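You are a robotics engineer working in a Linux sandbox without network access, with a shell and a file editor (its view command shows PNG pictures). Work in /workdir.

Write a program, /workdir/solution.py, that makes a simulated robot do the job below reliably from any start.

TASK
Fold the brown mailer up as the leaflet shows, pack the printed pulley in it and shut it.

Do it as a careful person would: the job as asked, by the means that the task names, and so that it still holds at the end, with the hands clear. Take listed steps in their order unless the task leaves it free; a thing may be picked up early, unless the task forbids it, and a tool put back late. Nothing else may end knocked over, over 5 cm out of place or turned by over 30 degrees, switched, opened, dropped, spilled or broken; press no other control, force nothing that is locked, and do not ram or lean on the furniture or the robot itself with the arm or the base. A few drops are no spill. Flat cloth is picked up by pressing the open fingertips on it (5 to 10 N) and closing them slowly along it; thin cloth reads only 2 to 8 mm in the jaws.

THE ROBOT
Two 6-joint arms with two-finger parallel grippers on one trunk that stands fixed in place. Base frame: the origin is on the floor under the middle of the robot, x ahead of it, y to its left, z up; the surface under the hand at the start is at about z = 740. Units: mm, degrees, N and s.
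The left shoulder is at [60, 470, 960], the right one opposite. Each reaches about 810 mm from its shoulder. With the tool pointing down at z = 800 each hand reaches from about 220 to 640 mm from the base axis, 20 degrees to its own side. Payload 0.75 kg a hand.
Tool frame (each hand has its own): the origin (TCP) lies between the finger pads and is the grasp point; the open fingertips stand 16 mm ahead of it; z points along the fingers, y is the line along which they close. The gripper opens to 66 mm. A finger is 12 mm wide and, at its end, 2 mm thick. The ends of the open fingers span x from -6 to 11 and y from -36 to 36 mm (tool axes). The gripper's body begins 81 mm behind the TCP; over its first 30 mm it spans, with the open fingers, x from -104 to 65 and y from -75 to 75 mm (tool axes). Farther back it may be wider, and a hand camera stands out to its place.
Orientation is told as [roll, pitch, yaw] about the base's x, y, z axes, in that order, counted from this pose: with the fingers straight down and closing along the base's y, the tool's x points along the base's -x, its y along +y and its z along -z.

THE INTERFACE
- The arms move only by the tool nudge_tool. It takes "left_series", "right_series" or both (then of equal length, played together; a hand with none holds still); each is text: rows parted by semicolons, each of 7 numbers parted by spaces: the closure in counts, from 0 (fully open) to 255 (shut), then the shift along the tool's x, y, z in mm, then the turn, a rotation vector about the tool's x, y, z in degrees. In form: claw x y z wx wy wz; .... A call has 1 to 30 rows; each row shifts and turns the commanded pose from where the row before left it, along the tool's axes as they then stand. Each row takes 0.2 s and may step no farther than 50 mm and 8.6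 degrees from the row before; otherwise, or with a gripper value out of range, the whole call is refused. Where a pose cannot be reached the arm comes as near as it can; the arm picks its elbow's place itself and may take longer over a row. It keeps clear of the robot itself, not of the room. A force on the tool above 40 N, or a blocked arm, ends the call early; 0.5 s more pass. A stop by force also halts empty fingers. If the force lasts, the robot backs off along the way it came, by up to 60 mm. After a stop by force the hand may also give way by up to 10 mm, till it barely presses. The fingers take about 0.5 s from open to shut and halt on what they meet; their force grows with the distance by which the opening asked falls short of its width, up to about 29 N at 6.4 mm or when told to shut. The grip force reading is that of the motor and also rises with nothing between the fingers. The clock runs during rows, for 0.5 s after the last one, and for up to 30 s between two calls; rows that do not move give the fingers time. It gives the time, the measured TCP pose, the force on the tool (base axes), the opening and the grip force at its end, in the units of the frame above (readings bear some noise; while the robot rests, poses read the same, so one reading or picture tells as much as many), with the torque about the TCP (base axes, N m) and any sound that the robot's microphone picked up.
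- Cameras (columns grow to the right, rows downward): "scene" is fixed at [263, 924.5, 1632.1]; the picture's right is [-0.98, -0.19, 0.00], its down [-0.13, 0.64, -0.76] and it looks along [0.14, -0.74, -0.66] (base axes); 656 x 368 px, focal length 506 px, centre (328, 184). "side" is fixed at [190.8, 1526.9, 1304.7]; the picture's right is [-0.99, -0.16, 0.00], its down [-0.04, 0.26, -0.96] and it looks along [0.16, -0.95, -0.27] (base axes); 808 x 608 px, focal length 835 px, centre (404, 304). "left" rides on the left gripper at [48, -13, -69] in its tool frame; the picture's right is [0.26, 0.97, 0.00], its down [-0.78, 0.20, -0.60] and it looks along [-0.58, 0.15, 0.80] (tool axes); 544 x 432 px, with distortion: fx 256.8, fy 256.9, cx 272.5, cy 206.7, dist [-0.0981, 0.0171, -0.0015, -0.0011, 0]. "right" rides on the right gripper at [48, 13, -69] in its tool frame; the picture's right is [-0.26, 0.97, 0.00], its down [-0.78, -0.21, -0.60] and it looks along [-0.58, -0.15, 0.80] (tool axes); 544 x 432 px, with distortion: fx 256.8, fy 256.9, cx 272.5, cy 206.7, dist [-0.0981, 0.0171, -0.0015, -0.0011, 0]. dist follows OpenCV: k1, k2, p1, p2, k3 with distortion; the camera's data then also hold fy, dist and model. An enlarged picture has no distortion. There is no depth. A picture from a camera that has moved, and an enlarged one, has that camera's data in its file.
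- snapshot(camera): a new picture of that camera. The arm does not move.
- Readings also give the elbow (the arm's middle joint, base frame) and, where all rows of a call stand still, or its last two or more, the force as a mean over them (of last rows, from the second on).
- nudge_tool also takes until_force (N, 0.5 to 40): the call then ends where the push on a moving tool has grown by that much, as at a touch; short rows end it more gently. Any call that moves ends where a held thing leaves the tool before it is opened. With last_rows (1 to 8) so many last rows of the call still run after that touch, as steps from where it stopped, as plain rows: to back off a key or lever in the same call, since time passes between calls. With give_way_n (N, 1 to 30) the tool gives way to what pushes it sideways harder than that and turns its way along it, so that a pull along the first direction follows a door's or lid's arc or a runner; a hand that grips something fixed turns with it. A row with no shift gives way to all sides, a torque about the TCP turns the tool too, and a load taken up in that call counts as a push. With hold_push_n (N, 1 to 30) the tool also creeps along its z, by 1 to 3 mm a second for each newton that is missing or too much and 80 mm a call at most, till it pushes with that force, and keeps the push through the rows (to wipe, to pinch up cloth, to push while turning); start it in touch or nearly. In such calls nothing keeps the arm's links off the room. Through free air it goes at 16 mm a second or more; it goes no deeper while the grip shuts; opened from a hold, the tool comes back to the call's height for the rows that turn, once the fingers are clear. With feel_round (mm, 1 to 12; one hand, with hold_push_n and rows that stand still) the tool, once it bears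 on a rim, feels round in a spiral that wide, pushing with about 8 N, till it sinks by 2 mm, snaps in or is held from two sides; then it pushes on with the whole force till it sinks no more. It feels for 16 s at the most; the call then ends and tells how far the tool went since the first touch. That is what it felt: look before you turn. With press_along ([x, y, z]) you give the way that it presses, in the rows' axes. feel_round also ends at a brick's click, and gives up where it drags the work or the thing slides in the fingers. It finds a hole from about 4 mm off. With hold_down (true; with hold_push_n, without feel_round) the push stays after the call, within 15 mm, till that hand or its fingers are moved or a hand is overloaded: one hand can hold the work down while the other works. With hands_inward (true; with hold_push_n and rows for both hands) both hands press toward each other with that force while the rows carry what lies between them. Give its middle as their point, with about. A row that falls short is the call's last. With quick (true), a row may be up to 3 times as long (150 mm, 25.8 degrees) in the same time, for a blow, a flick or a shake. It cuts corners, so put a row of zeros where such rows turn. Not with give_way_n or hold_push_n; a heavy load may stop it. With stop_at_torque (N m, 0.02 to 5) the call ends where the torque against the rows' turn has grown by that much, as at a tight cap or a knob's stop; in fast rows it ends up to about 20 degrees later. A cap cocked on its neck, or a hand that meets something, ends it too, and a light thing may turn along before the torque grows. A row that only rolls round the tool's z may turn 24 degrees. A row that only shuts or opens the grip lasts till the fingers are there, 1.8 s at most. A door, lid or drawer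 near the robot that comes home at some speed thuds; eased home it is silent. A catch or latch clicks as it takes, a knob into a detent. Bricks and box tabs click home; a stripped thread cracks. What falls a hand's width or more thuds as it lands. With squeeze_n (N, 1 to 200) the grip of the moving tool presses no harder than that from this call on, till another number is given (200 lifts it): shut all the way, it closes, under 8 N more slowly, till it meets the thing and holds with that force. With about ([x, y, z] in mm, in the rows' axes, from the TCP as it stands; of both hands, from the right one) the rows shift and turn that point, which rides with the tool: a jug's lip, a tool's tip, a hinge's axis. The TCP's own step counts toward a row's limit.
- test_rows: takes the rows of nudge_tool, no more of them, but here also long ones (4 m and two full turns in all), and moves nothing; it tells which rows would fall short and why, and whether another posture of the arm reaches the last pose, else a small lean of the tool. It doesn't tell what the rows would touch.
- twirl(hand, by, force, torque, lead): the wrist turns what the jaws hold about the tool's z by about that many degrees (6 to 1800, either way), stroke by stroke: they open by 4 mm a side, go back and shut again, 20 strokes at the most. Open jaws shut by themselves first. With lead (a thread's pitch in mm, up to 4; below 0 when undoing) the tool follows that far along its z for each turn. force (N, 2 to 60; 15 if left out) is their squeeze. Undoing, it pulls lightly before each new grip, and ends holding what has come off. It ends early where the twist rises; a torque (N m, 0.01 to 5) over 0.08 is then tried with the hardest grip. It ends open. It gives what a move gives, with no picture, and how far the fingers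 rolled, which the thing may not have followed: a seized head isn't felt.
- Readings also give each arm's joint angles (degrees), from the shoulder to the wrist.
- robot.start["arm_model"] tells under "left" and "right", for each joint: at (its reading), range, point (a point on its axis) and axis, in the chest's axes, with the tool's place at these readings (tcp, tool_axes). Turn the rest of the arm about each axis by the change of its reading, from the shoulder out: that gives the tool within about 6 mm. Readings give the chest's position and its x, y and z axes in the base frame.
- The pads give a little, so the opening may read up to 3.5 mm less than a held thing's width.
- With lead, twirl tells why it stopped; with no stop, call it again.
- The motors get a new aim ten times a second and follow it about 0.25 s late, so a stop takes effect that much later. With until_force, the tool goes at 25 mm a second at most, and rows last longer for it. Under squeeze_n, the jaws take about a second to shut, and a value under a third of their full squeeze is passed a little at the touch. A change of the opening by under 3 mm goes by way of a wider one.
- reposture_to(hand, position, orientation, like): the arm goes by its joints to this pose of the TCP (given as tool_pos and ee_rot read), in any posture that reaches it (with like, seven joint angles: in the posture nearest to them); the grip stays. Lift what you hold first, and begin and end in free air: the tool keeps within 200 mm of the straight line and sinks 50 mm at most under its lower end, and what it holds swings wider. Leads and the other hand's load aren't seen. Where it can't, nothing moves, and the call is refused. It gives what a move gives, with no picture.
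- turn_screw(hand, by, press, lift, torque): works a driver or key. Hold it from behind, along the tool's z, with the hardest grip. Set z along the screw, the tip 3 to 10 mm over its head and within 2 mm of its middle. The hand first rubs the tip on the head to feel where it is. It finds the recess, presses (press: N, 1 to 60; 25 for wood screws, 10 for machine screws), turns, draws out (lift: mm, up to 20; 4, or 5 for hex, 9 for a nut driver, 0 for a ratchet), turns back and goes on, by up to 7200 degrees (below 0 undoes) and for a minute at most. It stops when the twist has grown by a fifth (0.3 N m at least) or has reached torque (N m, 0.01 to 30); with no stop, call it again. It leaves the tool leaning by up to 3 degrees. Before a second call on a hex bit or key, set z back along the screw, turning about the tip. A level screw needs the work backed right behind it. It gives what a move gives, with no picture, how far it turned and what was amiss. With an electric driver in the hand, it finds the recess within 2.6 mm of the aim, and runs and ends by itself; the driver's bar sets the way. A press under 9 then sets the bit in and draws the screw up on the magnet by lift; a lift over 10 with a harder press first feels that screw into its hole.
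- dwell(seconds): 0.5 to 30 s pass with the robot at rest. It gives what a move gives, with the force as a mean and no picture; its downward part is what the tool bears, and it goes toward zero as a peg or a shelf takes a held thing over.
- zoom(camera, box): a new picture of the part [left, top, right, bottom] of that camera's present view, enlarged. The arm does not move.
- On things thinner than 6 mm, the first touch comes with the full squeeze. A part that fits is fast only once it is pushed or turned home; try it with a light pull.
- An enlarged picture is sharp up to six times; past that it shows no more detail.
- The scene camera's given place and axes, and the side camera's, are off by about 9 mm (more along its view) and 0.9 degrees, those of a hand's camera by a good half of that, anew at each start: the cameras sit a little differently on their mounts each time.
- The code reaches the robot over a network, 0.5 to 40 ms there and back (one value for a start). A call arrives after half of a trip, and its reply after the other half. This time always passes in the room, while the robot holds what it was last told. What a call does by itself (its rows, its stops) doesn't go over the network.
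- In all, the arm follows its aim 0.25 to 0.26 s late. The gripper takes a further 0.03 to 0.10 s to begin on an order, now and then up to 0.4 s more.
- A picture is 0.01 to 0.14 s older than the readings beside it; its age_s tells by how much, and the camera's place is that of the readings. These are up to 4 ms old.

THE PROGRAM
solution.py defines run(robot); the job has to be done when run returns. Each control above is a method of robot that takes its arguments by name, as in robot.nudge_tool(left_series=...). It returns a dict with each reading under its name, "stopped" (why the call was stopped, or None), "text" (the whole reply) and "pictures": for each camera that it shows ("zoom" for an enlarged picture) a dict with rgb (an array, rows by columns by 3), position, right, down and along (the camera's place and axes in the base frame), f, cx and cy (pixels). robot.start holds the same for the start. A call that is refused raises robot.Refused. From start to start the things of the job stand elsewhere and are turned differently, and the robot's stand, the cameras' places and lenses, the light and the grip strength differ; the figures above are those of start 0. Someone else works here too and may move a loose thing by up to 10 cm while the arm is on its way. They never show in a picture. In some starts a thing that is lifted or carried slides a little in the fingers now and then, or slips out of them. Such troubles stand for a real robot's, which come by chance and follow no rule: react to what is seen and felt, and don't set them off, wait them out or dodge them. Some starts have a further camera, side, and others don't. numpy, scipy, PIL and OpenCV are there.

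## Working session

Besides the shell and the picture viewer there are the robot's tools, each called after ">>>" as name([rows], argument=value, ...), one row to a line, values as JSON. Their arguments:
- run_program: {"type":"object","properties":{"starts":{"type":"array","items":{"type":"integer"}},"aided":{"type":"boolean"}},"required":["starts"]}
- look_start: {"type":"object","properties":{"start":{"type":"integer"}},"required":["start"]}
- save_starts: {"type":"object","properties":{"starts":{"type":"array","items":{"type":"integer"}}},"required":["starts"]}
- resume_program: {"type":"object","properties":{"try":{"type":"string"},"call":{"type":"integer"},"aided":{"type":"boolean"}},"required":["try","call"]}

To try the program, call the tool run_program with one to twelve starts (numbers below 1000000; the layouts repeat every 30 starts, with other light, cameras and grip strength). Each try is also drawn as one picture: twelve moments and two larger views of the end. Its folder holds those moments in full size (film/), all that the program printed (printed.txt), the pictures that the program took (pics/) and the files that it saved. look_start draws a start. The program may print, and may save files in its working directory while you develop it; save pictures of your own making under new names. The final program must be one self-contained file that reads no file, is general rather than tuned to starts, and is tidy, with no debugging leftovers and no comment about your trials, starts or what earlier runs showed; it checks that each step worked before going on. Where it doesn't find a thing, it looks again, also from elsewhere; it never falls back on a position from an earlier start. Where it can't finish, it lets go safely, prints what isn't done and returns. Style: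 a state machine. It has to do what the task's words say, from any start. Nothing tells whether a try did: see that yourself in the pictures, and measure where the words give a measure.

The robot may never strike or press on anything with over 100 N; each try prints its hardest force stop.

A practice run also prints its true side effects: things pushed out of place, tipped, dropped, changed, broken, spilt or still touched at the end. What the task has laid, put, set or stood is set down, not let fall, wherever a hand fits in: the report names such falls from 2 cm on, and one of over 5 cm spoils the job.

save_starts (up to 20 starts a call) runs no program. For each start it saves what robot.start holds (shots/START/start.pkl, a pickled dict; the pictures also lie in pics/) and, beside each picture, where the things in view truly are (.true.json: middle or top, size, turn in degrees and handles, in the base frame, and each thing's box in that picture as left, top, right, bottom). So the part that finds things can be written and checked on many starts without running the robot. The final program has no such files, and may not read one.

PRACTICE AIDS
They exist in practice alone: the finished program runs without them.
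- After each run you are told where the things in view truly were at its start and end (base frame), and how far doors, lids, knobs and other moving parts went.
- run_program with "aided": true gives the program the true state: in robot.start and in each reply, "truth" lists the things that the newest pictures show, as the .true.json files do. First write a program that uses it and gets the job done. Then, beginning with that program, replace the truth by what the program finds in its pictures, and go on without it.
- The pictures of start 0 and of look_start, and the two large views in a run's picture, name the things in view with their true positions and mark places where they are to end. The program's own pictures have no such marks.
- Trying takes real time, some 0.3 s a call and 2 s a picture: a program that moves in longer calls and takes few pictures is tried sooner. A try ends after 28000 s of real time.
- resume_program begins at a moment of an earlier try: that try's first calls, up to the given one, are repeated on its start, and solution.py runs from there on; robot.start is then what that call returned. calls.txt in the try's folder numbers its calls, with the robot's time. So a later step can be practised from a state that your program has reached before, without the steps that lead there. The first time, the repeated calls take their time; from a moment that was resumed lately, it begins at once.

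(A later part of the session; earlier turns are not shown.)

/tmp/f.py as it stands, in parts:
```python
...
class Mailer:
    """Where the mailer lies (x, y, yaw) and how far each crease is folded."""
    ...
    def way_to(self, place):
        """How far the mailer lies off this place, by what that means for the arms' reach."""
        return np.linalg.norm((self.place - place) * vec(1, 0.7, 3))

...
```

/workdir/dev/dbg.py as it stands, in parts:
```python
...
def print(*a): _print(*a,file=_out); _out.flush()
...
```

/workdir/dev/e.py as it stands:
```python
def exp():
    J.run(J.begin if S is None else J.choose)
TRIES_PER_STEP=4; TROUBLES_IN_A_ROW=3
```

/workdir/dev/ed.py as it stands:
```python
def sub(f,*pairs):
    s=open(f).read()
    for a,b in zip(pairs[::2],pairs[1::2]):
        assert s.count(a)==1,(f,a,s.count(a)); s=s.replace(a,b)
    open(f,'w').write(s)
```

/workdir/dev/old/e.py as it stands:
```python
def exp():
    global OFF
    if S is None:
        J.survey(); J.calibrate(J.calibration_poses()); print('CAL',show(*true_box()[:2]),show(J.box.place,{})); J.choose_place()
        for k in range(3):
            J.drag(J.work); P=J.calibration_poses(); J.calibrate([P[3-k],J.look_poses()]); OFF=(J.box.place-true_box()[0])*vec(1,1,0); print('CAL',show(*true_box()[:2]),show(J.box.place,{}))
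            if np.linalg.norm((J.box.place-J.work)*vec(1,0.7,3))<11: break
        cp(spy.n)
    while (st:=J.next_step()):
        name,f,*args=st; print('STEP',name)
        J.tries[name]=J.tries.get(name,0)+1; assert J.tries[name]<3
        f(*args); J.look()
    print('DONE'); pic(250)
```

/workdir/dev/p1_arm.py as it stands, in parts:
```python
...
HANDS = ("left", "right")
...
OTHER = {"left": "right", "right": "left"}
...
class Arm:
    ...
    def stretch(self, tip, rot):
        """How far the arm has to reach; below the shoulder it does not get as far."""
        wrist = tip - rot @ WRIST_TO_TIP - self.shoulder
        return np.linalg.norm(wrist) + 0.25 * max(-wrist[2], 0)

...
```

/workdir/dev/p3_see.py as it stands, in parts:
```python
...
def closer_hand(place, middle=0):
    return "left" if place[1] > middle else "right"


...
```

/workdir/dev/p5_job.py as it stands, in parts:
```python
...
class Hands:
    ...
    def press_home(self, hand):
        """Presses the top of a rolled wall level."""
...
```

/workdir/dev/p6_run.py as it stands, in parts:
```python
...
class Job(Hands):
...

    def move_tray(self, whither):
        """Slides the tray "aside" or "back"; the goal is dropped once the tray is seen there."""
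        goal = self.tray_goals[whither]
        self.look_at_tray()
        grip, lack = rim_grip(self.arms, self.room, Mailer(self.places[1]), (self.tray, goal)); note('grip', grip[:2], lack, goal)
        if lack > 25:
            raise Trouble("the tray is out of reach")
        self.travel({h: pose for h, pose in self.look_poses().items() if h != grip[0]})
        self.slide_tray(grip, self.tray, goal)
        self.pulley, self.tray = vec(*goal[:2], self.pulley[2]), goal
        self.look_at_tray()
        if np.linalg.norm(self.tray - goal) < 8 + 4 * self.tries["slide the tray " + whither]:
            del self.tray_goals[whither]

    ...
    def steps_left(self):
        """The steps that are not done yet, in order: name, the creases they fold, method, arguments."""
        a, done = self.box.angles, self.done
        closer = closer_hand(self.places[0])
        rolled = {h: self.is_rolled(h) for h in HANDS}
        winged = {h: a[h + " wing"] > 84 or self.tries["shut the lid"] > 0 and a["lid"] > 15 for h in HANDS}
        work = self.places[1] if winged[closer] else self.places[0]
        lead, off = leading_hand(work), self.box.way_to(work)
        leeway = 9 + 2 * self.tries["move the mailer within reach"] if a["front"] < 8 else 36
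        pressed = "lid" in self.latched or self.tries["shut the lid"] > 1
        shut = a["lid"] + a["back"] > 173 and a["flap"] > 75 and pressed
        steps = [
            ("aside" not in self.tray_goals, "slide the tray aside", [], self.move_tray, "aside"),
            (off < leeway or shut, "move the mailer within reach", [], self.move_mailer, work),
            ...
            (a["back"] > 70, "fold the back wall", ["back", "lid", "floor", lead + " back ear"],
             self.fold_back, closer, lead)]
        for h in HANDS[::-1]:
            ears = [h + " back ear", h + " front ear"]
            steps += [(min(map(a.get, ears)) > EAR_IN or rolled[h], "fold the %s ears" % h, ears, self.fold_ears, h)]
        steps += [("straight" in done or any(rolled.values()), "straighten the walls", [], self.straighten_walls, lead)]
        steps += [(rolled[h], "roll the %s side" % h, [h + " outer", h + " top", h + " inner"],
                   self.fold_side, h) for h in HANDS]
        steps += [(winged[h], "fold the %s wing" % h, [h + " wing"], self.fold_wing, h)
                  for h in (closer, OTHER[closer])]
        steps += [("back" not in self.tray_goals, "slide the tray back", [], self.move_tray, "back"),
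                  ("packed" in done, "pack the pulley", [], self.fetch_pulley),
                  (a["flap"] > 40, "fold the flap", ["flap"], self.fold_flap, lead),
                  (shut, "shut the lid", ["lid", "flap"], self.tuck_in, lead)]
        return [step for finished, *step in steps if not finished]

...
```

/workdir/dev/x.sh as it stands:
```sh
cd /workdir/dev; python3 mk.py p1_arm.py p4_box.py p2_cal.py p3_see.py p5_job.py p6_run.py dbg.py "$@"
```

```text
truly, parts that move: brown mailer left front ear turns from 90 (shut) to 0 (open) degrees: -0 at the start, -14.4 to 147.5 on the way, 89.5 at the end; brown mailer left inner wall turns from 90 (shut) to 0 (open) degrees: 0 at the start, 0 to 108.2 on the way, 92.1 at the end; brown mailer left wall top turns from 90 (shut) to 0 (open) degrees: 0 at the start, -0.9 to 95.4 on the way, 87.1 at the end; brown mailer left outer wall turns from 90 (shut) to 0 (open) degrees: -0 at the start, -0.2 to 90.5 on the way, 89.5 at the end; brown mailer left back ear turns from 90 (shut) to 0 (open) degrees: 0 at the start, -27.2 to 143.2 on the way, 89.5 at the end; brown mailer front wall turns from 90 (shut) to 0 (open) degrees: 0 at the start, 0 to 140.4 on the way, 88.9 at the end; brown mailer right front ear turns from 90 (shut) to 0 (open) degrees: -0 at the start, -12 to 149 on the way, 89.5 at the end; brown mailer right outer wall turns from 90 (shut) to 0 (open) degrees: -0 at the start, -0.1 to 90.5 on the way, 89.5 at the end
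The mailer is folded and shut, with the pulley in it.

start 720266: the program ran to its end; ended at 958 s after 453 calls; force stops 0; side effects: none; picture: runs/097_start720266/film.png
truly, at the start (base frame, mm): brown mailer middle [322.0, 39.0, 741.0], turned -93.0 degrees; printed pulley middle [530.0, 320.0, 756.0], turned 142.0 degrees; brown mailer inside top [326.0, 38.0, 743.0], turned -93.0 degrees; brown mailer right outer wall middle [316.0, -76.0, 741.0], turned to -0.0 degrees (shut 90.0, open 0.0); brown mailer right front ear middle [237.0, -65.0, 741.0], turned to -0.0 degrees (shut 90.0, open 0.0); brown mailer right wall top middle [314.0, -106.0, 741.0], turned to 0.0 degrees (shut 90.0, open 0.0); brown mailer right inner wall middle [313.0, -135.0, 741.0], turned to 0.0 degrees (shut 90.0, open 0.0); brown mailer front wall middle [242.0, 43.0, 741.0], turned to 0.0 degrees (shut 90.0, open 0.0); brown mailer right back ear middle [395.0, -74.0, 741.0], turned to 0.0 degrees (shut 90.0, open 0.0); brown mailer back wall middle [403.0, 34.0, 741.0], turned to -0.0 degrees (shut 90.0, open 0.0); order tray middle [530.0, 320.0, 745.0], turned 142.0 degrees; brown mailer right lid wing middle [477.0, -66.0, 741.0], turned to 0.0 degrees (shut 90.0, open 0.0); brown mailer left inner wall middle [332.0, 213.0, 741.0], turned to 0.0 degrees (shut 90.0, open 0.0); brown mailer left front ear middle [249.0, 151.0, 741.0], turned to -0.0 degrees (shut 90.0, open 0.0); brown mailer left outer wall middle [329.0, 153.0, 741.0], turned to -0.0 degrees (shut 90.0, open 0.0); brown mailer lid middle [482.0, 30.0, 741.0], turned to -0.0 degrees (shut 90.0, open 0.0)
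truly, at the end (base frame, mm): brown mailer middle [367.0, -4.0, 741.0], turned -92.0 degrees; printed pulley middle [373.0, -6.0, 755.0], turned 52.0 degrees; brown mailer inside top [371.0, -5.0, 743.0], turned -92.0 degrees; brown mailer left wall top middle [369.0, 81.0, 795.0], turned to 86.8 degrees (shut 90.0, open 0.0); brown mailer right wall top middle [365.0, -90.0, 794.0], turned to 92.7 degrees (shut 90.0, open 0.0); brown mailer left front ear middle [338.0, 81.0, 767.0], turned to 89.5 degrees (shut 90.0, open 0.0); brown mailer left lid wing middle [369.0, 72.0, 773.0], turned to 92.1 degrees (shut 90.0, open 0.0); brown mailer left outer wall middle [369.0, 84.0, 768.0], turned to 89.5 degrees (shut 90.0, open 0.0); brown mailer left inner wall middle [369.0, 77.0, 769.0], turned to 92.5 degrees (shut 90.0, open 0.0); brown mailer right front ear middle [334.0, -89.0, 767.0], turned to 89.5 degrees (shut 90.0, open 0.0); brown mailer right outer wall middle [365.0, -93.0, 768.0], turned to 89.5 degrees (shut 90.0, open 0.0); brown mailer right lid wing middle [365.0, -81.0, 773.0], turned to 92.2 degrees (shut 90.0, open 0.0); brown mailer left back ear middle [399.0, 80.0, 766.0], turned to 89.5 degrees (shut 90.0, open 0.0); brown mailer right inner wall middle [365.0, -86.0, 768.0], turned to 86.5 degrees (shut 90.0, open 0.0); brown mailer lid middle [367.0, -4.0, 792.0], turned to 91.0 degrees (shut 90.0, open 0.0); brown mailer right back ear middle [394.0, -90.0, 766.0], turned to 89.5 degrees (shut 90.0, open 0.0)
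truly, parts that move: brown mailer right outer wall turns from 90 (shut) to 0 (open) degrees: -0 at the start, -0.1 to 90.5 on the way, 89.5 at the end; brown mailer right front ear turns from 90 (shut) to 0 (open) degrees: -0 at the start, -20.1 to 149.9 on the way, 89.5 at the end; brown mailer right wall top turns from 90 (shut) to 0 (open) degrees: 0 at the start, -0.9 to 97.9 on the way, 92.7 at the end; brown mailer right inner wall turns from 90 (shut) to 0 (open) degrees: 0 at the start, 0 to 110.7 on the way, 86.5 at the end; brown mailer front wall turns from 90 (shut) to 0 (open) degrees: 0 at the start, 0 to 143.4 on the way, 89 at the end; brown mailer right back ear turns from 90 (shut) to 0 (open) degrees: 0 at the start, -24.7 to 141.1 on the way, 89.5 at the end; brown mailer back wall turns from 90 (shut) to 0 (open) degrees: -0 at the start, -0 to 91.5 on the way, 91.4 at the end; brown mailer right lid wing turns from 90 (shut) to 0 (open) degrees: 0 at the start, -7.2 to 154.8 on the way, 92.2 at the end
The mailer is folded and shut, with the pulley in it.

start 720288: the program ran to its end; ended at 1009 s after 498 calls; force stops 0; side effects: none; picture: runs/097_start720288/film.png
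truly, at the start (base frame, mm): brown mailer middle [300.0, -10.0, 741.0], turned -106.0 degrees; printed pulley middle [296.0, 298.0, 756.0], turned 68.0 degrees; brown mailer inside top [304.0, -11.0, 743.0], turned -106.0 degrees; order tray middle [296.0, 298.0, 745.0], turned 68.0 degrees; brown mailer left inner wall middle [348.0, 157.0, 741.0], turned to 0.0 degrees (shut 90.0, open 0.0); brown mailer right outer wall middle [268.0, -121.0, 741.0], turned to -0.0 degrees (shut 90.0, open 0.0); brown mailer right wall top middle [260.0, -149.0, 741.0], turned to 0.0 degrees (shut 90.0, open 0.0); brown mailer right front ear middle [194.0, -93.0, 741.0], turned to -0.0 degrees (shut 90.0, open 0.0); brown mailer right back ear middle [346.0, -136.0, 741.0], turned to 0.0 degrees (shut 90.0, open 0.0); brown mailer left wall top middle [340.0, 129.0, 741.0], turned to 0.0 degrees (shut 90.0, open 0.0); brown mailer front wall middle [223.0, 12.0, 741.0], turned to 0.0 degrees (shut 90.0, open 0.0); brown mailer right inner wall middle [252.0, -178.0, 741.0], turned to 0.0 degrees (shut 90.0, open 0.0); brown mailer back wall middle [378.0, -33.0, 741.0], turned to -0.0 degrees (shut 90.0, open 0.0); brown mailer left outer wall middle [332.0, 100.0, 741.0], turned to -0.0 degrees (shut 90.0, open 0.0); brown mailer left front ear middle [254.0, 116.0, 741.0], turned to -0.0 degrees (shut 90.0, open 0.0); brown mailer right lid wing middle [428.0, -147.0, 741.0], turned to 0.0 degrees (shut 90.0, open 0.0)
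truly, at the end (base frame, mm): brown mailer middle [367.0, -28.0, 742.0], turned -94.0 degrees; printed pulley middle [379.0, -29.0, 755.0], turned -19.0 degrees; brown mailer inside top [371.0, -29.0, 743.0], turned -94.0 degrees; brown mailer left wall top middle [373.0, 57.0, 795.0], turned to 88.2 degrees (shut 90.0, open 0.0); brown mailer right wall top middle [362.0, -113.0, 794.0], turned to 95.0 degrees (shut 90.0, open 0.0); brown mailer right front ear middle [331.0, -111.0, 767.0], turned to 89.5 degrees (shut 90.0, open 0.0); brown mailer left front ear middle [343.0, 59.0, 767.0], turned to 89.5 degrees (shut 90.0, open 0.0); brown mailer left outer wall middle [374.0, 60.0, 768.0], turned to 89.5 degrees (shut 90.0, open 0.0); brown mailer left lid wing middle [373.0, 47.0, 773.0], turned to 93.9 degrees (shut 90.0, open 0.0); brown mailer right lid wing middle [362.0, -105.0, 773.0], turned to 91.8 degrees (shut 90.0, open 0.0); brown mailer right outer wall middle [361.0, -117.0, 768.0], turned to 89.5 degrees (shut 90.0, open 0.0); brown mailer left inner wall middle [373.0, 53.0, 769.0], turned to 91.0 degrees (shut 90.0, open 0.0); brown mailer right inner wall middle [362.0, -110.0, 768.0], turned to 85.4 degrees (shut 90.0, open 0.0); brown mailer left back ear middle [403.0, 54.0, 766.0], turned to 89.5 degrees (shut 90.0, open 0.0); brown mailer right back ear middle [391.0, -115.0, 766.0], turned to 89.5 degrees (shut 90.0, open 0.0); brown mailer lid middle [368.0, -29.0, 792.0], turned to 91.0 degrees (shut 90.0, open 0.0)
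truly, parts that move: brown mailer left inner wall turns from 90 (shut) to 0 (open) degrees: 0 at the start, 0 to 109.7 on the way, 91 at the end; brown mailer right outer wall turns from 90 (shut) to 0 (open) degrees: -0 at the start, -0.6 to 90.5 on the way, 89.5 at the end; brown mailer right wall top turns from 90 (shut) to 0 (open) degrees: 0 at the start, -1.2 to 98.1 on the way, 95 at the end; brown mailer right front ear turns from 90 (shut) to 0 (open) degrees: -0 at the start, -22.3 to 149.8 on the way, 89.5 at the end; brown mailer right back ear turns from 90 (shut) to 0 (open) degrees: 0 at the start, -33.4 to 142.9 on the way, 89.5 at the end; brown mailer left wall top turns from 90 (shut) to 0 (open) degrees: 0 at the start, -0.9 to 97.8 on the way, 88.2 at the end; brown mailer front wall turns from 90 (shut) to 0 (open) degrees: 0 at the start, 0 to 144.2 on the way, 89 at the end; brown mailer right inner wall turns from 90 (shut) to 0 (open) degrees: 0 at the start, 0 to 109.1 on the way, 85.4 at the end
The mailer is folded and shut, with the pulley in it.
```

View /workdir/runs/097_start720067/film.png

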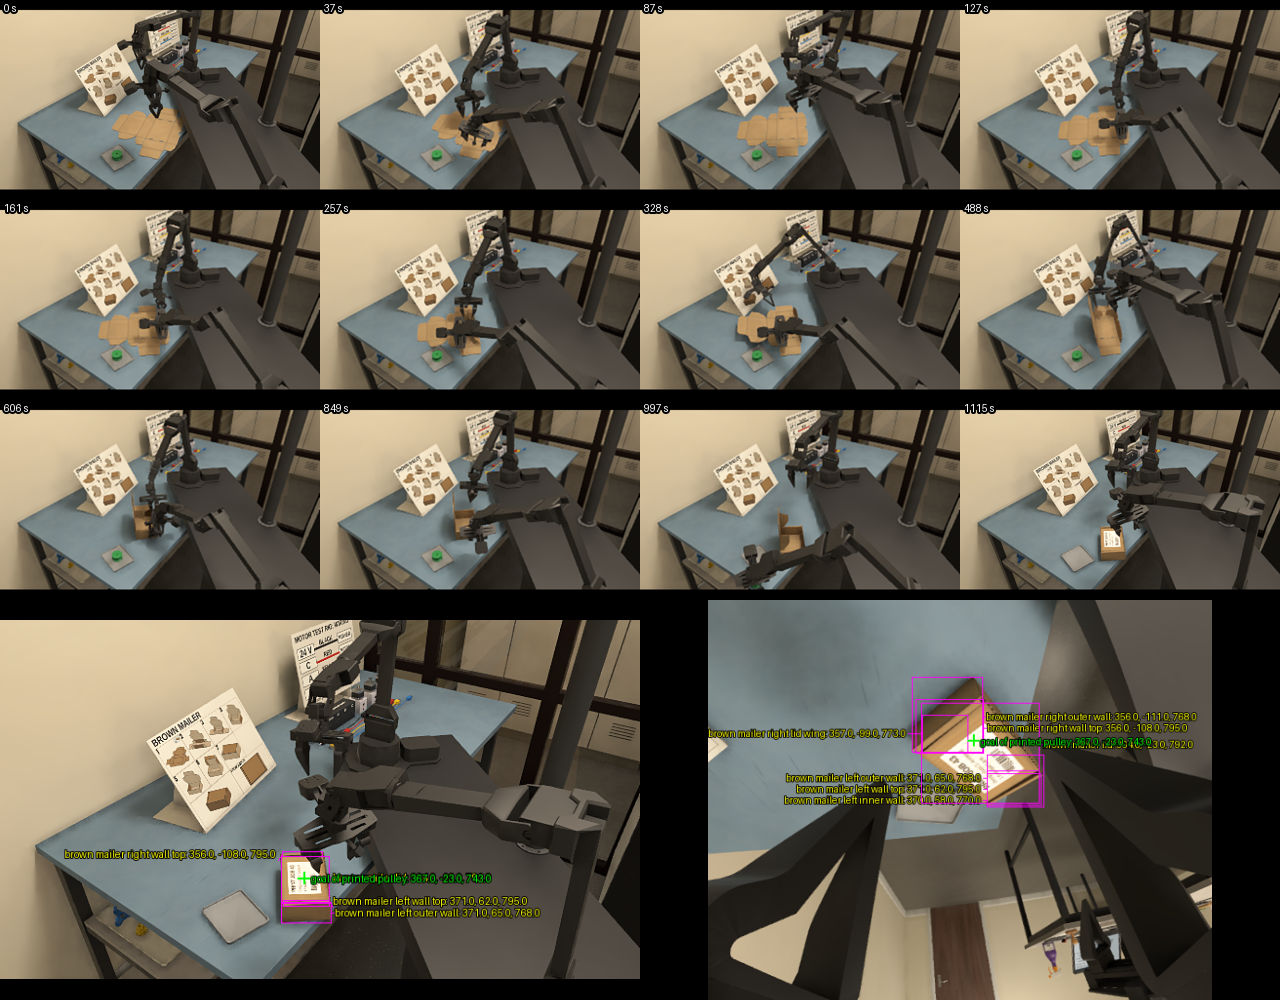

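```bash
cd /workdir; ls runs/097_start720067; head -c 900 runs/097_start720067/calls.txt; echo; for d in runs/097_*; do echo $d $(grep -ci click $d/calls.txt) $(grep -c -i 'left the tool' $d/calls.txt) $(cat $d/printed.txt | wc -l); done
```

```text
calls.txt
film
film.png
pics
printed.txt
solution.py
1 1.9 s reposture_to
2 3.1 s reposture_to
3 5.3 s nudge_tool
4 5.3 s snapshot
5 5.3 s snapshot
6 5.4 s snapshot
7 5.5 s snapshot
8 8.9 s nudge_tool
9 8.9 s snapshot
10 9.0 s snapshot
11 12.9 s nudge_tool
12 12.9 s snapshot
13 13.0 s snapshot
14 16.4 s nudge_tool
15 16.4 s snapshot
16 16.5 s snapshot
17 20.2 s nudge_tool
18 20.2 s snapshot
19 20.3 s snapshot
20 25.1 s nudge_tool
21 25.1 s snapshot
22 25.2 s snapshot
23 29.2 s nudge_tool
24 29.2 s snapshot
25 29.3 s snapshot
26 37.3 s nudge_tool
27 39.6 s nudge_tool
28 39.6 s snapshot
29 39.7 s snapshot
30 49.9 s nudge_tool
31 49.9 s snapshot
32 73.8 s nudge_tool
33 75.2 s nudge_tool
34 76.4 s nudge_tool
35 77.6 s nudge_tool
36 78.7 s nudge_tool
37 79.9 s nudge_tool
38 81.0 s nudge_tool
39 83.0 s nudge_tool
40 87.0 s nudge_tool
41 87.0 s snapshot
42 87.1 s snapshot
43 91.6 s nudge_tool
44 93.0 s nudge_tool
45 93.7 s nudge_tool
46 94.4 s nu
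runs/097_start720024 0 0 1
runs/097_start720053 0 0 1
runs/097_start720067 0 0 1
runs/097_start720098 0 0 1
runs/097_start720149 0 0 1
runs/097_start720155 0 0 1
runs/097_start720193 0 0 1
runs/097_start720210 0 0 1
runs/097_start720266 0 0 1
runs/097_start720288 0 0 1
```

```bash
cd /workdir; sh dev/x.sh e.py; echo built
```

```text
built
```

>>> run_program(starts=[720067], aided=true)

```text
start 720067: the program ran to its end; ended at 1112 s after 545 calls; force stops 0; side effects: none; picture: runs/098_start720067/film.png
truly, at the start (base frame, mm): brown mailer middle [300.0, -136.0, 741.0], turned -117.0 degrees; printed pulley middle [533.0, 20.0, 756.0], turned 121.0 degrees; brown mailer inside top [304.0, -137.0, 743.0], turned -117.0 degrees; brown mailer left inner wall middle [379.0, 20.0, 741.0], turned to 0.0 degrees (shut 90.0, open 0.0); brown mailer left wall top middle [366.0, -6.0, 741.0], turned to 0.0 degrees (shut 90.0, open 0.0); brown mailer left outer wall middle [352.0, -33.0, 741.0], turned to -0.0 degrees (shut 90.0, open 0.0); brown mailer left front ear middle [278.0, -3.0, 741.0], turned to -0.0 degrees (shut 90.0, open 0.0); brown mailer left back ear middle [420.0, -74.0, 741.0], turned to 0.0 degrees (shut 90.0, open 0.0); brown mailer right lid wing middle [400.0, -294.0, 741.0], turned to 0.0 degrees (shut 90.0, open 0.0); brown mailer right back ear middle [322.0, -268.0, 741.0], turned to 0.0 degrees (shut 90.0, open 0.0); order tray middle [533.0, 20.0, 745.0], turned 121.0 degrees; mailer leaflet middle [561.0, -530.0, 873.0], turned -123.0 degrees; brown mailer front wall middle [229.0, -100.0, 741.0], turned to 0.0 degrees (shut 90.0, open 0.0); brown mailer lid middle [443.0, -207.0, 741.0], turned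 to -0.0 degrees (shut 90.0, open 0.0); brown mailer right inner wall middle [222.0, -291.0, 741.0], turned to 0.0 degrees (shut 90.0, open 0.0); brown mailer right wall top middle [235.0, -265.0, 741.0], turned to 0.0 degrees (shut 90.0, open 0.0)
truly, at the end (base frame, mm): brown mailer middle [368.0, -28.0, 741.0], turned -95.0 degrees; printed pulley middle [380.0, -32.0, 755.0], turned -170.0 degrees; brown mailer inside top [372.0, -28.0, 743.0], turned -95.0 degrees; brown mailer right wall top middle [361.0, -113.0, 795.0], turned to 86.8 degrees (shut 90.0, open 0.0); brown mailer left wall top middle [376.0, 57.0, 795.0], turned to 83.7 degrees (shut 90.0, open 0.0); brown mailer right front ear middle [330.0, -110.0, 767.0], turned to 89.5 degrees (shut 90.0, open 0.0); brown mailer left front ear middle [345.0, 60.0, 767.0], turned to 89.5 degrees (shut 90.0, open 0.0); brown mailer right lid wing middle [362.0, -104.0, 773.0], turned to 92.0 degrees (shut 90.0, open 0.0); brown mailer left outer wall middle [376.0, 61.0, 768.0], turned to 89.5 degrees (shut 90.0, open 0.0); brown mailer right outer wall middle [361.0, -116.0, 768.0], turned to 89.5 degrees (shut 90.0, open 0.0); brown mailer left lid wing middle [375.0, 47.0, 773.0], turned to 94.9 degrees (shut 90.0, open 0.0); brown mailer left inner wall middle [376.0, 53.0, 769.0], turned to 95.4 degrees (shut 90.0, open 0.0); brown mailer right inner wall middle [361.0, -109.0, 769.0], turned to 92.5 degrees (shut 90.0, open 0.0); brown mailer left back ear middle [406.0, 54.0, 766.0], turned to 89.5 degrees (shut 90.0, open 0.0); brown mailer right back ear middle [391.0, -115.0, 766.0], turned to 89.5 degrees (shut 90.0, open 0.0); brown mailer lid middle [369.0, -28.0, 792.0], turned to 91.0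 degrees (shut 90.0, open 0.0)
truly, parts that move: brown mailer left inner wall turns from 90 (shut) to 0 (open) degrees: 0 at the start, 0 to 110.6 on the way, 95.4 at the end; brown mailer left wall top turns from 90 (shut) to 0 (open) degrees: 0 at the start, -0.7 to 90.5 on the way, 83.7 at the end; brown mailer left outer wall turns from 90 (shut) to 0 (open) degrees: -0 at the start, -0.9 to 90.5 on the way, 89.5 at the end; brown mailer left front ear turns from 90 (shut) to 0 (open) degrees: -0 at the start, -15.8 to 144.2 on the way, 89.5 at the end; brown mailer left back ear turns from 90 (shut) to 0 (open) degrees: 0 at the start, -18.8 to 142.2 on the way, 89.5 at the end; brown mailer right lid wing turns from 90 (shut) to 0 (open) degrees: 0 at the start, -9.5 to 154.6 on the way, 92 at the end; brown mailer right back ear turns from 90 (shut) to 0 (open) degrees: 0 at the start, -20.4 to 143.8 on the way, 89.5 at the end; brown mailer front wall turns from 90 (shut) to 0 (open) degrees: 0 at the start, 0 to 141.9 on the way, 88.9 at the end
```

```bash
cd /workdir; cp dev/old/v65/final.py solution.py; grep '^work' runs/098*/out.txt; awk '/STEP roll the left/{f=1} f{print} /STEP pack/{exit}' runs/098*/out.txt | grep -v '^   f\[' | cut -c1-150 | head -70; diff <(cut -d' ' -f1,4 runs/098*/calls.txt) <(cut -d' ' -f1,4 runs/097_start720067/calls.txt) | head -5
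```

```text
work [array([356, -170, -3.0]), array([364, -25, -5])] [533 22 744]
STEP roll the left side
   grip 2 #285 R [-52 -47 33] lag [-2.0 0.3 -1.4] box 366,-166,-2 t0 F=88 lid=7
   tilted #287 L [-6 221 13] lag [-6 0.6 -2.9] R [-47 -48 57] lag [-0.3 1.5 -0.3] box 367,-164,-3 t11 F=87 B=84 ro=3 rt=1
   down #289 L [-11 190 8] lag [-1.3 -0.2 -0.8] R [-52 -49 33] lag [-1.9 2.5 -0.6] box 365,-169,-3 t0 F=90 lo=11 lt=6 li=6 ro=1
   low #302 L [-6 70 9] lag [4 3.0 -1.5] B=84 lt=90 li=55
anchored left None
anchored right None
STOP stopped in row 6 (left hand): the held thing left the tool; 
   half #306 [-3 82 6] o 14.8 Fz -1 [89.4, 71.9, 102.0] [366.0, -167.0, 741.0]
   pinched #308 [-5 87 12] o 8.8 Fz 1 [90.0, 69.4, 110.6] [365.0, -164.0, 742.0]
   dragged #310 [-3 87 5] o 9.2 Fz 1 [89.8, 74.1, 106.1] [366.0, -164.0, 742.0]
   half #311 [-2.1 85 7] o 14.4 Fz 2 [89.7, 74.0, 105.0] [366.0, -164.0, 742.0]
   pinched #313 [-2.7 87 12] o 8.8 Fz -0 [89.7, 75.7, 104.6] [366.0, -165.0, 742.0]
   dragged #315 [-2.7 86 5] o 9.2 Fz 1 [89.7, 76.3, 104.0] [366.0, -164.0, 742.0]
   half #316 [-1.5 85 8] o 14.4 Fz 1 [89.6, 75.9, 103.1] [366.0, -165.0, 741.0]
   pinched #318 [-4 88 14] o 8.8 Fz -1 [89.7, 76.3, 104.1] [366.0, -164.0, 742.0]
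   dragged #320 [-3 88 5] o 9.2 Fz 1 [89.7, 78.2, 102.1] [366.0, -163.0, 742.0]
   half #321 [-0.7 86 8] o 14.4 Fz 2 [89.6, 77.4, 101.6] [366.0, -164.0, 742.0]
   pinched #323 [-1.8 88 12] o 8.8 Fz -0 [89.7, 78.4, 102.0] [367.0, -164.0, 742.0]
   dragged #325 [-1.8 88 4] o 9.2 Fz 1 [89.6, 79.7, 100.7] [367.0, -164.0, 742.0]
   half #326 [-0.3 85 7] o 14.8 Fz 1 [89.6, 78.8, 100.3] [367.0, -164.0, 742.0]
   pinched #328 [-1.9 88 13] o 8.8 Fz -0 [89.6, 79.4, 101.0] [367.0, -163.0, 742.0]
   dragged #330 [-1.4 88 4] o 9.2 Fz 1 [89.6, 79.9, 100.5] [367.0, -164.0, 742.0]
   half #331 [0.6 86 6] o 14.4 Fz 1 [89.5, 79.0, 100.1] [367.0, -164.0, 742.0]
   pinched #333 [-1.8 88 13] o 8.8 Fz -1 [89.6, 79.6, 100.8] [367.0, -164.0, 742.0]
  # 335 heard click, click
  # 335 heard: click, click
   dragged #335 [-1.9 88 4] o 9.2 Fz -0 [89.6, 80.4, 100.0] [367.0, -163.0, 742.0]
   open #336 [-0.3 86 5] o 36.4 Fz 0 [89.5, 79.6, 99.5] [367.0, -164.0, 741.0]
   side #337 [-21 110 83] o 36.4 Fz -1 [89.5, 79.6, 99.5] [367.0, -163.0, 741.0]
   home #347 [-12 86 56] o 0.0 Fz 17 [89.5, 86.2, 94.3] [367.0, -163.0, 744.0]
   home #354 [-12 85 57] o 0.0 Fz 15 [89.4, 85.3, 93.9] [368.0, -163.0, 745.0]
   rim #356 [-46 110 86] o 0.0 Fz -2 [89.4, 85.3, 93.9] [368.0, -163.0, 741.0]
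LOOK #360 0.97 (368 -165 -2) lo=90 lt=100 li=87 | err [-0.0 -0.8 1.3] 
STEP roll the right side
   grip 2 #368 L [-55 48 29] lag [1.4 -0.9 2.8] box 368,-164,-3 t0 lo=89 lt=85 li=94
   tilted #370 L [-50 50 47] lag [2.5 -3 9] R [-12 -222 10] lag [0.3 -0.4 0.5] box 371,-164,-2 t9 
   down #372 L [-54 48 29] lag [-0.3 -1.5 2.7] R [-13 -189 7] lag [1.0 -0.9 0.2] box 371,-162,-1 t0 ro=10 rt=6 ri=5
   low #385 R [-15 -72 8] lag [0.9 -1.4 -0.8] ri=55
anchored left None
anchored right None
STOP stopped in row 6 (right hand): the held thing left the tool;
   half #389 [-15 -84 4] o 14.0 Fz 2 [89.8, 69.7, 108.7] [370.0, -162.0, 742.0]
   pinched #391 [-17 -84 16] o 8.4 Fz 0 [90.0, 69.9, 110.1] [369.0, -162.0, 742.0]
  # 393 heard click, click
  # 393 heard: click, click
   dragged #393 [-17 -84 4] o 8.8 Fz 1 [89.6, 80.4, 100.0] [368.0, -162.0, 742.0]
   open #394 [-16 -89 4] o 35.6 Fz 4 [89.5, 80.2, 98.9] [369.0, -161.0, 741.0]
   side #395 [-19 -110 86] o 36.0 Fz -2 [89.5, 80.2, 98.9] [368.0, -161.0, 742.0]
   home #402 [-11 -85 57] o 0.0 Fz 17 [89.5, 87.5, 93.0] [369.0, -162.0, 743.0]
   home #406 [-11 -84 57] o 0.0 Fz 17 [89.5, 88.8, 91.7] [368.0, -162.0, 743.0]
   rim #408 [-43 -110 86] o 0.0 Fz -1 [89.4, 87.8, 91.4] [368.0, -162.0, 741.0]
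LOOK #412 0.97 (369 -163 -2) lfe=90 lt=90 ro=89 rt=99 ri=88 | err [0.5 -0.4 1.3] 
STEP fold the right wing
   grip 2 #426 R [55 -112 127] lag [0.9 1.6 -0.1] box 368,-163,-2 t1 rt=88
   peak #427 R [43 -48 126] lag [0.4 2.4 0.2] box 365,-162,-4 t0 lid=3 flap=-15 rw=154
   right wing #432 L [-27 88 68] lag [0.5 -3 7] R [-22 -149 165] lag [2.0 -1.4 -0.1] box 368,-163,-3 t0 lid=6 flap=-4 rw=92
LOOK #435 0.98 (369 -164 -2) rt=90 rw=95 | err [0.7 0.1 1.2] 
STEP move the mailer within reach
LOOK #441 0.96 (364 -25 -4)  | err [1.0 -1.7 0.9] 
STEP fold the left wing
   grip 2 #455 L [59 110 129] lag [-0.5 0.1 -2.1] box 362,-27,-5 t0 lid=4 ri=92 lw=-2
   peak #456 L [40 42 128] lag [4 4 -1.6] box 360,-26,-3 t0 flap=-13 lw=159
   left wing #461 L [-20 151 166] lag [-0.0 -0.6 -0.5] R [-25 -86 75] lag [-1.8 0.6 -0.1] box 364,-28,-5 t0 flap=-4 lw=95
LOOK #464 0.97 (365 -30 -4) lw=100 | err [0.3 -1.4 0.6] 
STEP pack the pulley
44,45c44,45
< 44 snapshot
< 45 snapshot
---
> 44 nudge_tool
```

```bash
cd /workdir/dev; cat > /tmp/ed2.py <<'E'
import sys; sys.path.insert(0,'/workdir/dev')
from ed import sub
sub('p6_run.py','''    def move_tray(self, whither):
''','''    def press_far_side(self, hand):
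        """Presses home once more the side wall that was rolled at full stretch."""
        self.press_home(hand)
        self.done.add("pressed")

    def move_tray(self, whither):
''','''        steps += [(winged[h], "fold the %s wing" % h, [h + " wing"], self.fold_wing, h)
                  for h in (closer, OTHER[closer])]
        steps += [("back" not in''','''        wings = {h: (winged[h], "fold the %s wing" % h, [h + " wing"], self.fold_wing, h) for h in HANDS}
        steps += [wings[closer],
                  ("pressed" in done or not stretched, "press the far side home", [], self.press_far_side, farther),
                  wings[farther],
                  ("back" not in''','''        closer = closer_hand(self.places[0])
''','''        closer = closer_hand(self.places[0])
        farther, stretched = OTHER[closer], Mailer(self.places[0]).way_to(self.places[1]) > 36
''')
E
python3 /tmp/ed2.py; sh x.sh e.py ../runs/098_start720067/cp_441.pkl
```

```text
resume at call 441
```

>>> resume_program(try="098_start720067", call=441, aided=true)

```text
start 720067: the program ran to its end; ended at 1139 s after 116 calls; force stops 0; side effects: none; picture: runs/099_start720067/film.png
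truly, at the start (base frame, mm): brown mailer middle [300.0, -136.0, 741.0], turned -117.0 degrees; printed pulley middle [533.0, 20.0, 756.0], turned 121.0 degrees; brown mailer inside top [304.0, -137.0, 743.0], turned -117.0 degrees; brown mailer left inner wall middle [379.0, 20.0, 741.0], turned to 0.0 degrees (shut 90.0, open 0.0); brown mailer left wall top middle [366.0, -6.0, 741.0], turned to 0.0 degrees (shut 90.0, open 0.0); brown mailer left outer wall middle [352.0, -33.0, 741.0], turned to -0.0 degrees (shut 90.0, open 0.0); brown mailer left front ear middle [278.0, -3.0, 741.0], turned to -0.0 degrees (shut 90.0, open 0.0); brown mailer left back ear middle [420.0, -74.0, 741.0], turned to 0.0 degrees (shut 90.0, open 0.0); brown mailer right lid wing middle [400.0, -294.0, 741.0], turned to 0.0 degrees (shut 90.0, open 0.0); brown mailer right back ear middle [322.0, -268.0, 741.0], turned to 0.0 degrees (shut 90.0, open 0.0); order tray middle [533.0, 20.0, 745.0], turned 121.0 degrees; mailer leaflet middle [561.0, -530.0, 873.0], turned -123.0 degrees; brown mailer front wall middle [229.0, -100.0, 741.0], turned to 0.0 degrees (shut 90.0, open 0.0); brown mailer lid middle [443.0, -207.0, 741.0], turned to -0.0 degrees (shut 90.0, open 0.0); brown mailer right inner wall middle [222.0, -291.0, 741.0], turned to 0.0 degrees (shut 90.0, open 0.0); brown mailer right wall top middle [235.0, -265.0, 741.0], turned to 0.0 degrees (shut 90.0, open 0.0)
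truly, at the end (base frame, mm): brown mailer middle [361.0, -22.0, 741.0], turned -93.0 degrees; printed pulley middle [370.0, -25.0, 755.0], turned -166.0 degrees; brown mailer inside top [365.0, -22.0, 743.0], turned -93.0 degrees; brown mailer left wall top middle [366.0, 64.0, 795.0], turned to 87.9 degrees (shut 90.0, open 0.0); brown mailer right wall top middle [356.0, -107.0, 794.0], turned to 90.8 degrees (shut 90.0, open 0.0); brown mailer left front ear middle [335.0, 65.0, 767.0], turned to 89.5 degrees (shut 90.0, open 0.0); brown mailer left lid wing middle [366.0, 54.0, 773.0], turned to 93.4 degrees (shut 90.0, open 0.0); brown mailer left outer wall middle [366.0, 67.0, 768.0], turned to 89.5 degrees (shut 90.0, open 0.0); brown mailer right front ear middle [325.0, -105.0, 767.0], turned to 89.5 degrees (shut 90.0, open 0.0); brown mailer left inner wall middle [366.0, 60.0, 769.0], turned to 91.3 degrees (shut 90.0, open 0.0); brown mailer right lid wing middle [357.0, -98.0, 773.0], turned to 92.0 degrees (shut 90.0, open 0.0); brown mailer right outer wall middle [356.0, -110.0, 768.0], turned to 89.5 degrees (shut 90.0, open 0.0); brown mailer right inner wall middle [356.0, -103.0, 768.0], turned to 88.4 degrees (shut 90.0, open 0.0); brown mailer left back ear middle [396.0, 62.0, 766.0], turned to 89.5 degrees (shut 90.0, open 0.0); brown mailer right back ear middle [386.0, -108.0, 766.0], turned to 89.5 degrees (shut 90.0, open 0.0); brown mailer lid middle [361.0, -22.0, 792.0], turned to 91.0 degrees (shut 90.0, open 0.0)
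truly, parts that move: brown mailer left inner wall turns from 90 (shut) to 0 (open) degrees: 0 at the start, 0 to 110.6 on the way, 91.3 at the end; brown mailer left wall top turns from 90 (shut) to 0 (open) degrees: 0 at the start, -0.7 to 90.5 on the way, 87.9 at the end; brown mailer left outer wall turns from 90 (shut) to 0 (open) degrees: -0 at the start, -0.9 to 90.5 on the way, 89.5 at the end; brown mailer left front ear turns from 90 (shut) to 0 (open) degrees: -0 at the start, -15.8 to 144.2 on the way, 89.5 at the end; brown mailer left back ear turns from 90 (shut) to 0 (open) degrees: 0 at the start, -18.8 to 142.2 on the way, 89.5 at the end; brown mailer right lid wing turns from 90 (shut) to 0 (open) degrees: 0 at the start, -9.5 to 154.6 on the way, 92 at the end; brown mailer right back ear turns from 90 (shut) to 0 (open) degrees: 0 at the start, -20.4 to 143.8 on the way, 89.5 at the end; brown mailer front wall turns from 90 (shut) to 0 (open) degrees: 0 at the start, 0 to 141.9 on the way, 88.9 at the end
```

```bash
cd /workdir; cp dev/old/v65/final.py solution.py; grep -v '^   f\[' runs/099*/out.txt | cut -c1-150 | head -40
```

```text
STEP press the far side home
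   home #448 [-12 85 57] o 0.0 Fz 16 [89.5, 86.0, 94.5] [363.0, -23.0, 742.0]
   home #455 [-13 84 56] o 0.0 Fz 18 [89.5, 89.0, 91.5] [363.0, -23.0, 743.0]
   rim #457 [-45 111 81] o 0.0 Fz -2 [89.4, 88.2, 91.1] [363.0, -23.0, 741.0]
LOOK #461 0.96 (364 -25 -4) F=90 B=85 lfe=90 rfe=90 lbe=90 rbe=90 lo=90 lt=90 li=90 ro=90 rt=90 ri=90 rw=94 | err [0.8 -1.2 1.0] 
STEP fold the left wing
   grip 2 #469 L [58 110 127] lag [0.8 -0.2 -0.2] box 363,-23,-5 t0 F=89 B=85 lid=6 flap=-4 rfe=90 lbe=89 rbe=89 lt=88 ro=90 rt=88 ri=93 rw=92
   peak #470 L [45 47 126] lag [-0.2 -1.4 -0.4] box 362,-22,-4 t0 lid=3 flap=-12 lw=157
   left wing #475 L [-21 151 163] lag [1.0 -0.8 2.4] R [-28 -86 73] lag [0.8 0.7 2.2] box 363,-23,-5 t0 lid=4 flap=-4 lo=89 lw=94
LOOK #478 0.96 (363 -25 -4) lw=96 | err [-0.3 -1.6 1.1] 
STEP pack the pulley
pulley [533 28 744]
pulley [532 30 744]
   pulley 45.6 #486 L [165 62 16] lag [1.0 0.1 2.4] lfe=90 li=91
   over 45.6 #489 L [8 -2.5 44] lag [2.1 2.5 -4] 
   packed #492 L [-33 -0.4 89] lag [0.9 0.4 1.3] 
LOOK #495 0.96 (363 -25 -4)  | err [-0.0 -1.6 1.1] 
STEP fold the flap
   rim #502 R [6 -81 56] lag [-1.1 -3 0.1] rt=92 ri=89
   grip 2 #508 L [64 60 182] lag [1.0 0.2 1.2] 
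   peak #509 L [23 59 156] lag [2.1 1.3 -1.0] box 364,-23,-5 t1 lid=13 flap=91
   flap #514 L [29 126 173] lag [-0.8 -0.6 -1.5] R [5 -130 88] lag [0.4 0.4 2.0] box 365,-23,-5 t0 lid=7 flap=52
LOOK #517 0.97 (365 -25 -4) flap=51 | err [0.2 -0.8 0.6] 
STEP shut the lid
   rim #522 R [13 -85 57] lag [-8 0.4 -0.7] 
   drag #549 L [-54 -18 50] lag [5 -1.3 4] R [16 -86 56] lag [-11 1.2 -0.3] lid=91 flap=88
   dragged #550 L [-54 -18 50] lag [5 -1.3 4] R [16 -86 56] lag [-11 1.2 -0.3] box 361,-22,-3 t0 
   shut #551 L [-56 -20 172] lag [1.4 1.8 -1.3] R [16 -86 56] lag [-11 1.1 -0.3] 
LOOK #555 0.99 (362 -23 -2) lid=96 flap=80 | err [0.4 -0.4 0.7] lid=96!91
The mailer is folded and shut, with the pulley in it.
```

```bash
cd /workdir/dev; python3 fin.py /workdir/solution.py; mkdir -p old/v66; cp p[1-6]_*.py old/v66/; cp ../solution.py old/v66/final.py; diff old/v65/final.py old/v66/final.py; python3 -c "
print([810000+30*k+l for k,l in enumerate([7,7,24,1,3,10,12,19,22,27])])"; grep -n -i "start [0-9]\|trial\|earlier\|debug\|open(\|pickle\|truth" ../solution.py
```

```text
unused top set()
unused attrs set()
unused methods set()
1840 lines
1651a1652,1656
>     def press_far_side(self, hand):
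>         """Presses home once more the side wall that was rolled at full stretch."""
>         self.press_home(hand)
>         self.done.add("pressed")
> 
1703a1709
>         farther, stretched = OTHER[closer], Mailer(self.places[0]).way_to(self.places[1]) > 36
1729,1731c1735,1739
<         steps += [(winged[h], "fold the %s wing" % h, [h + " wing"], self.fold_wing, h)
<                   for h in (closer, OTHER[closer])]
<         steps += [("back" not in self.tray_goals, "slide the tray back", [], self.move_tray, "back"),
---
>         wings = {h: (winged[h], "fold the %s wing" % h, [h + " wing"], self.fold_wing, h) for h in HANDS}
>         steps += [wings[closer],
>                   ("pressed" in done or not stretched, "press the far side home", [], self.press_far_side, farther),
>                   wings[farther],
>                   ("back" not in self.tray_goals, "slide the tray back", [], self.move_tray, "back"),
[810007, 810037, 810084, 810091, 810123, 810160, 810192, 810229, 810262, 810297]
```

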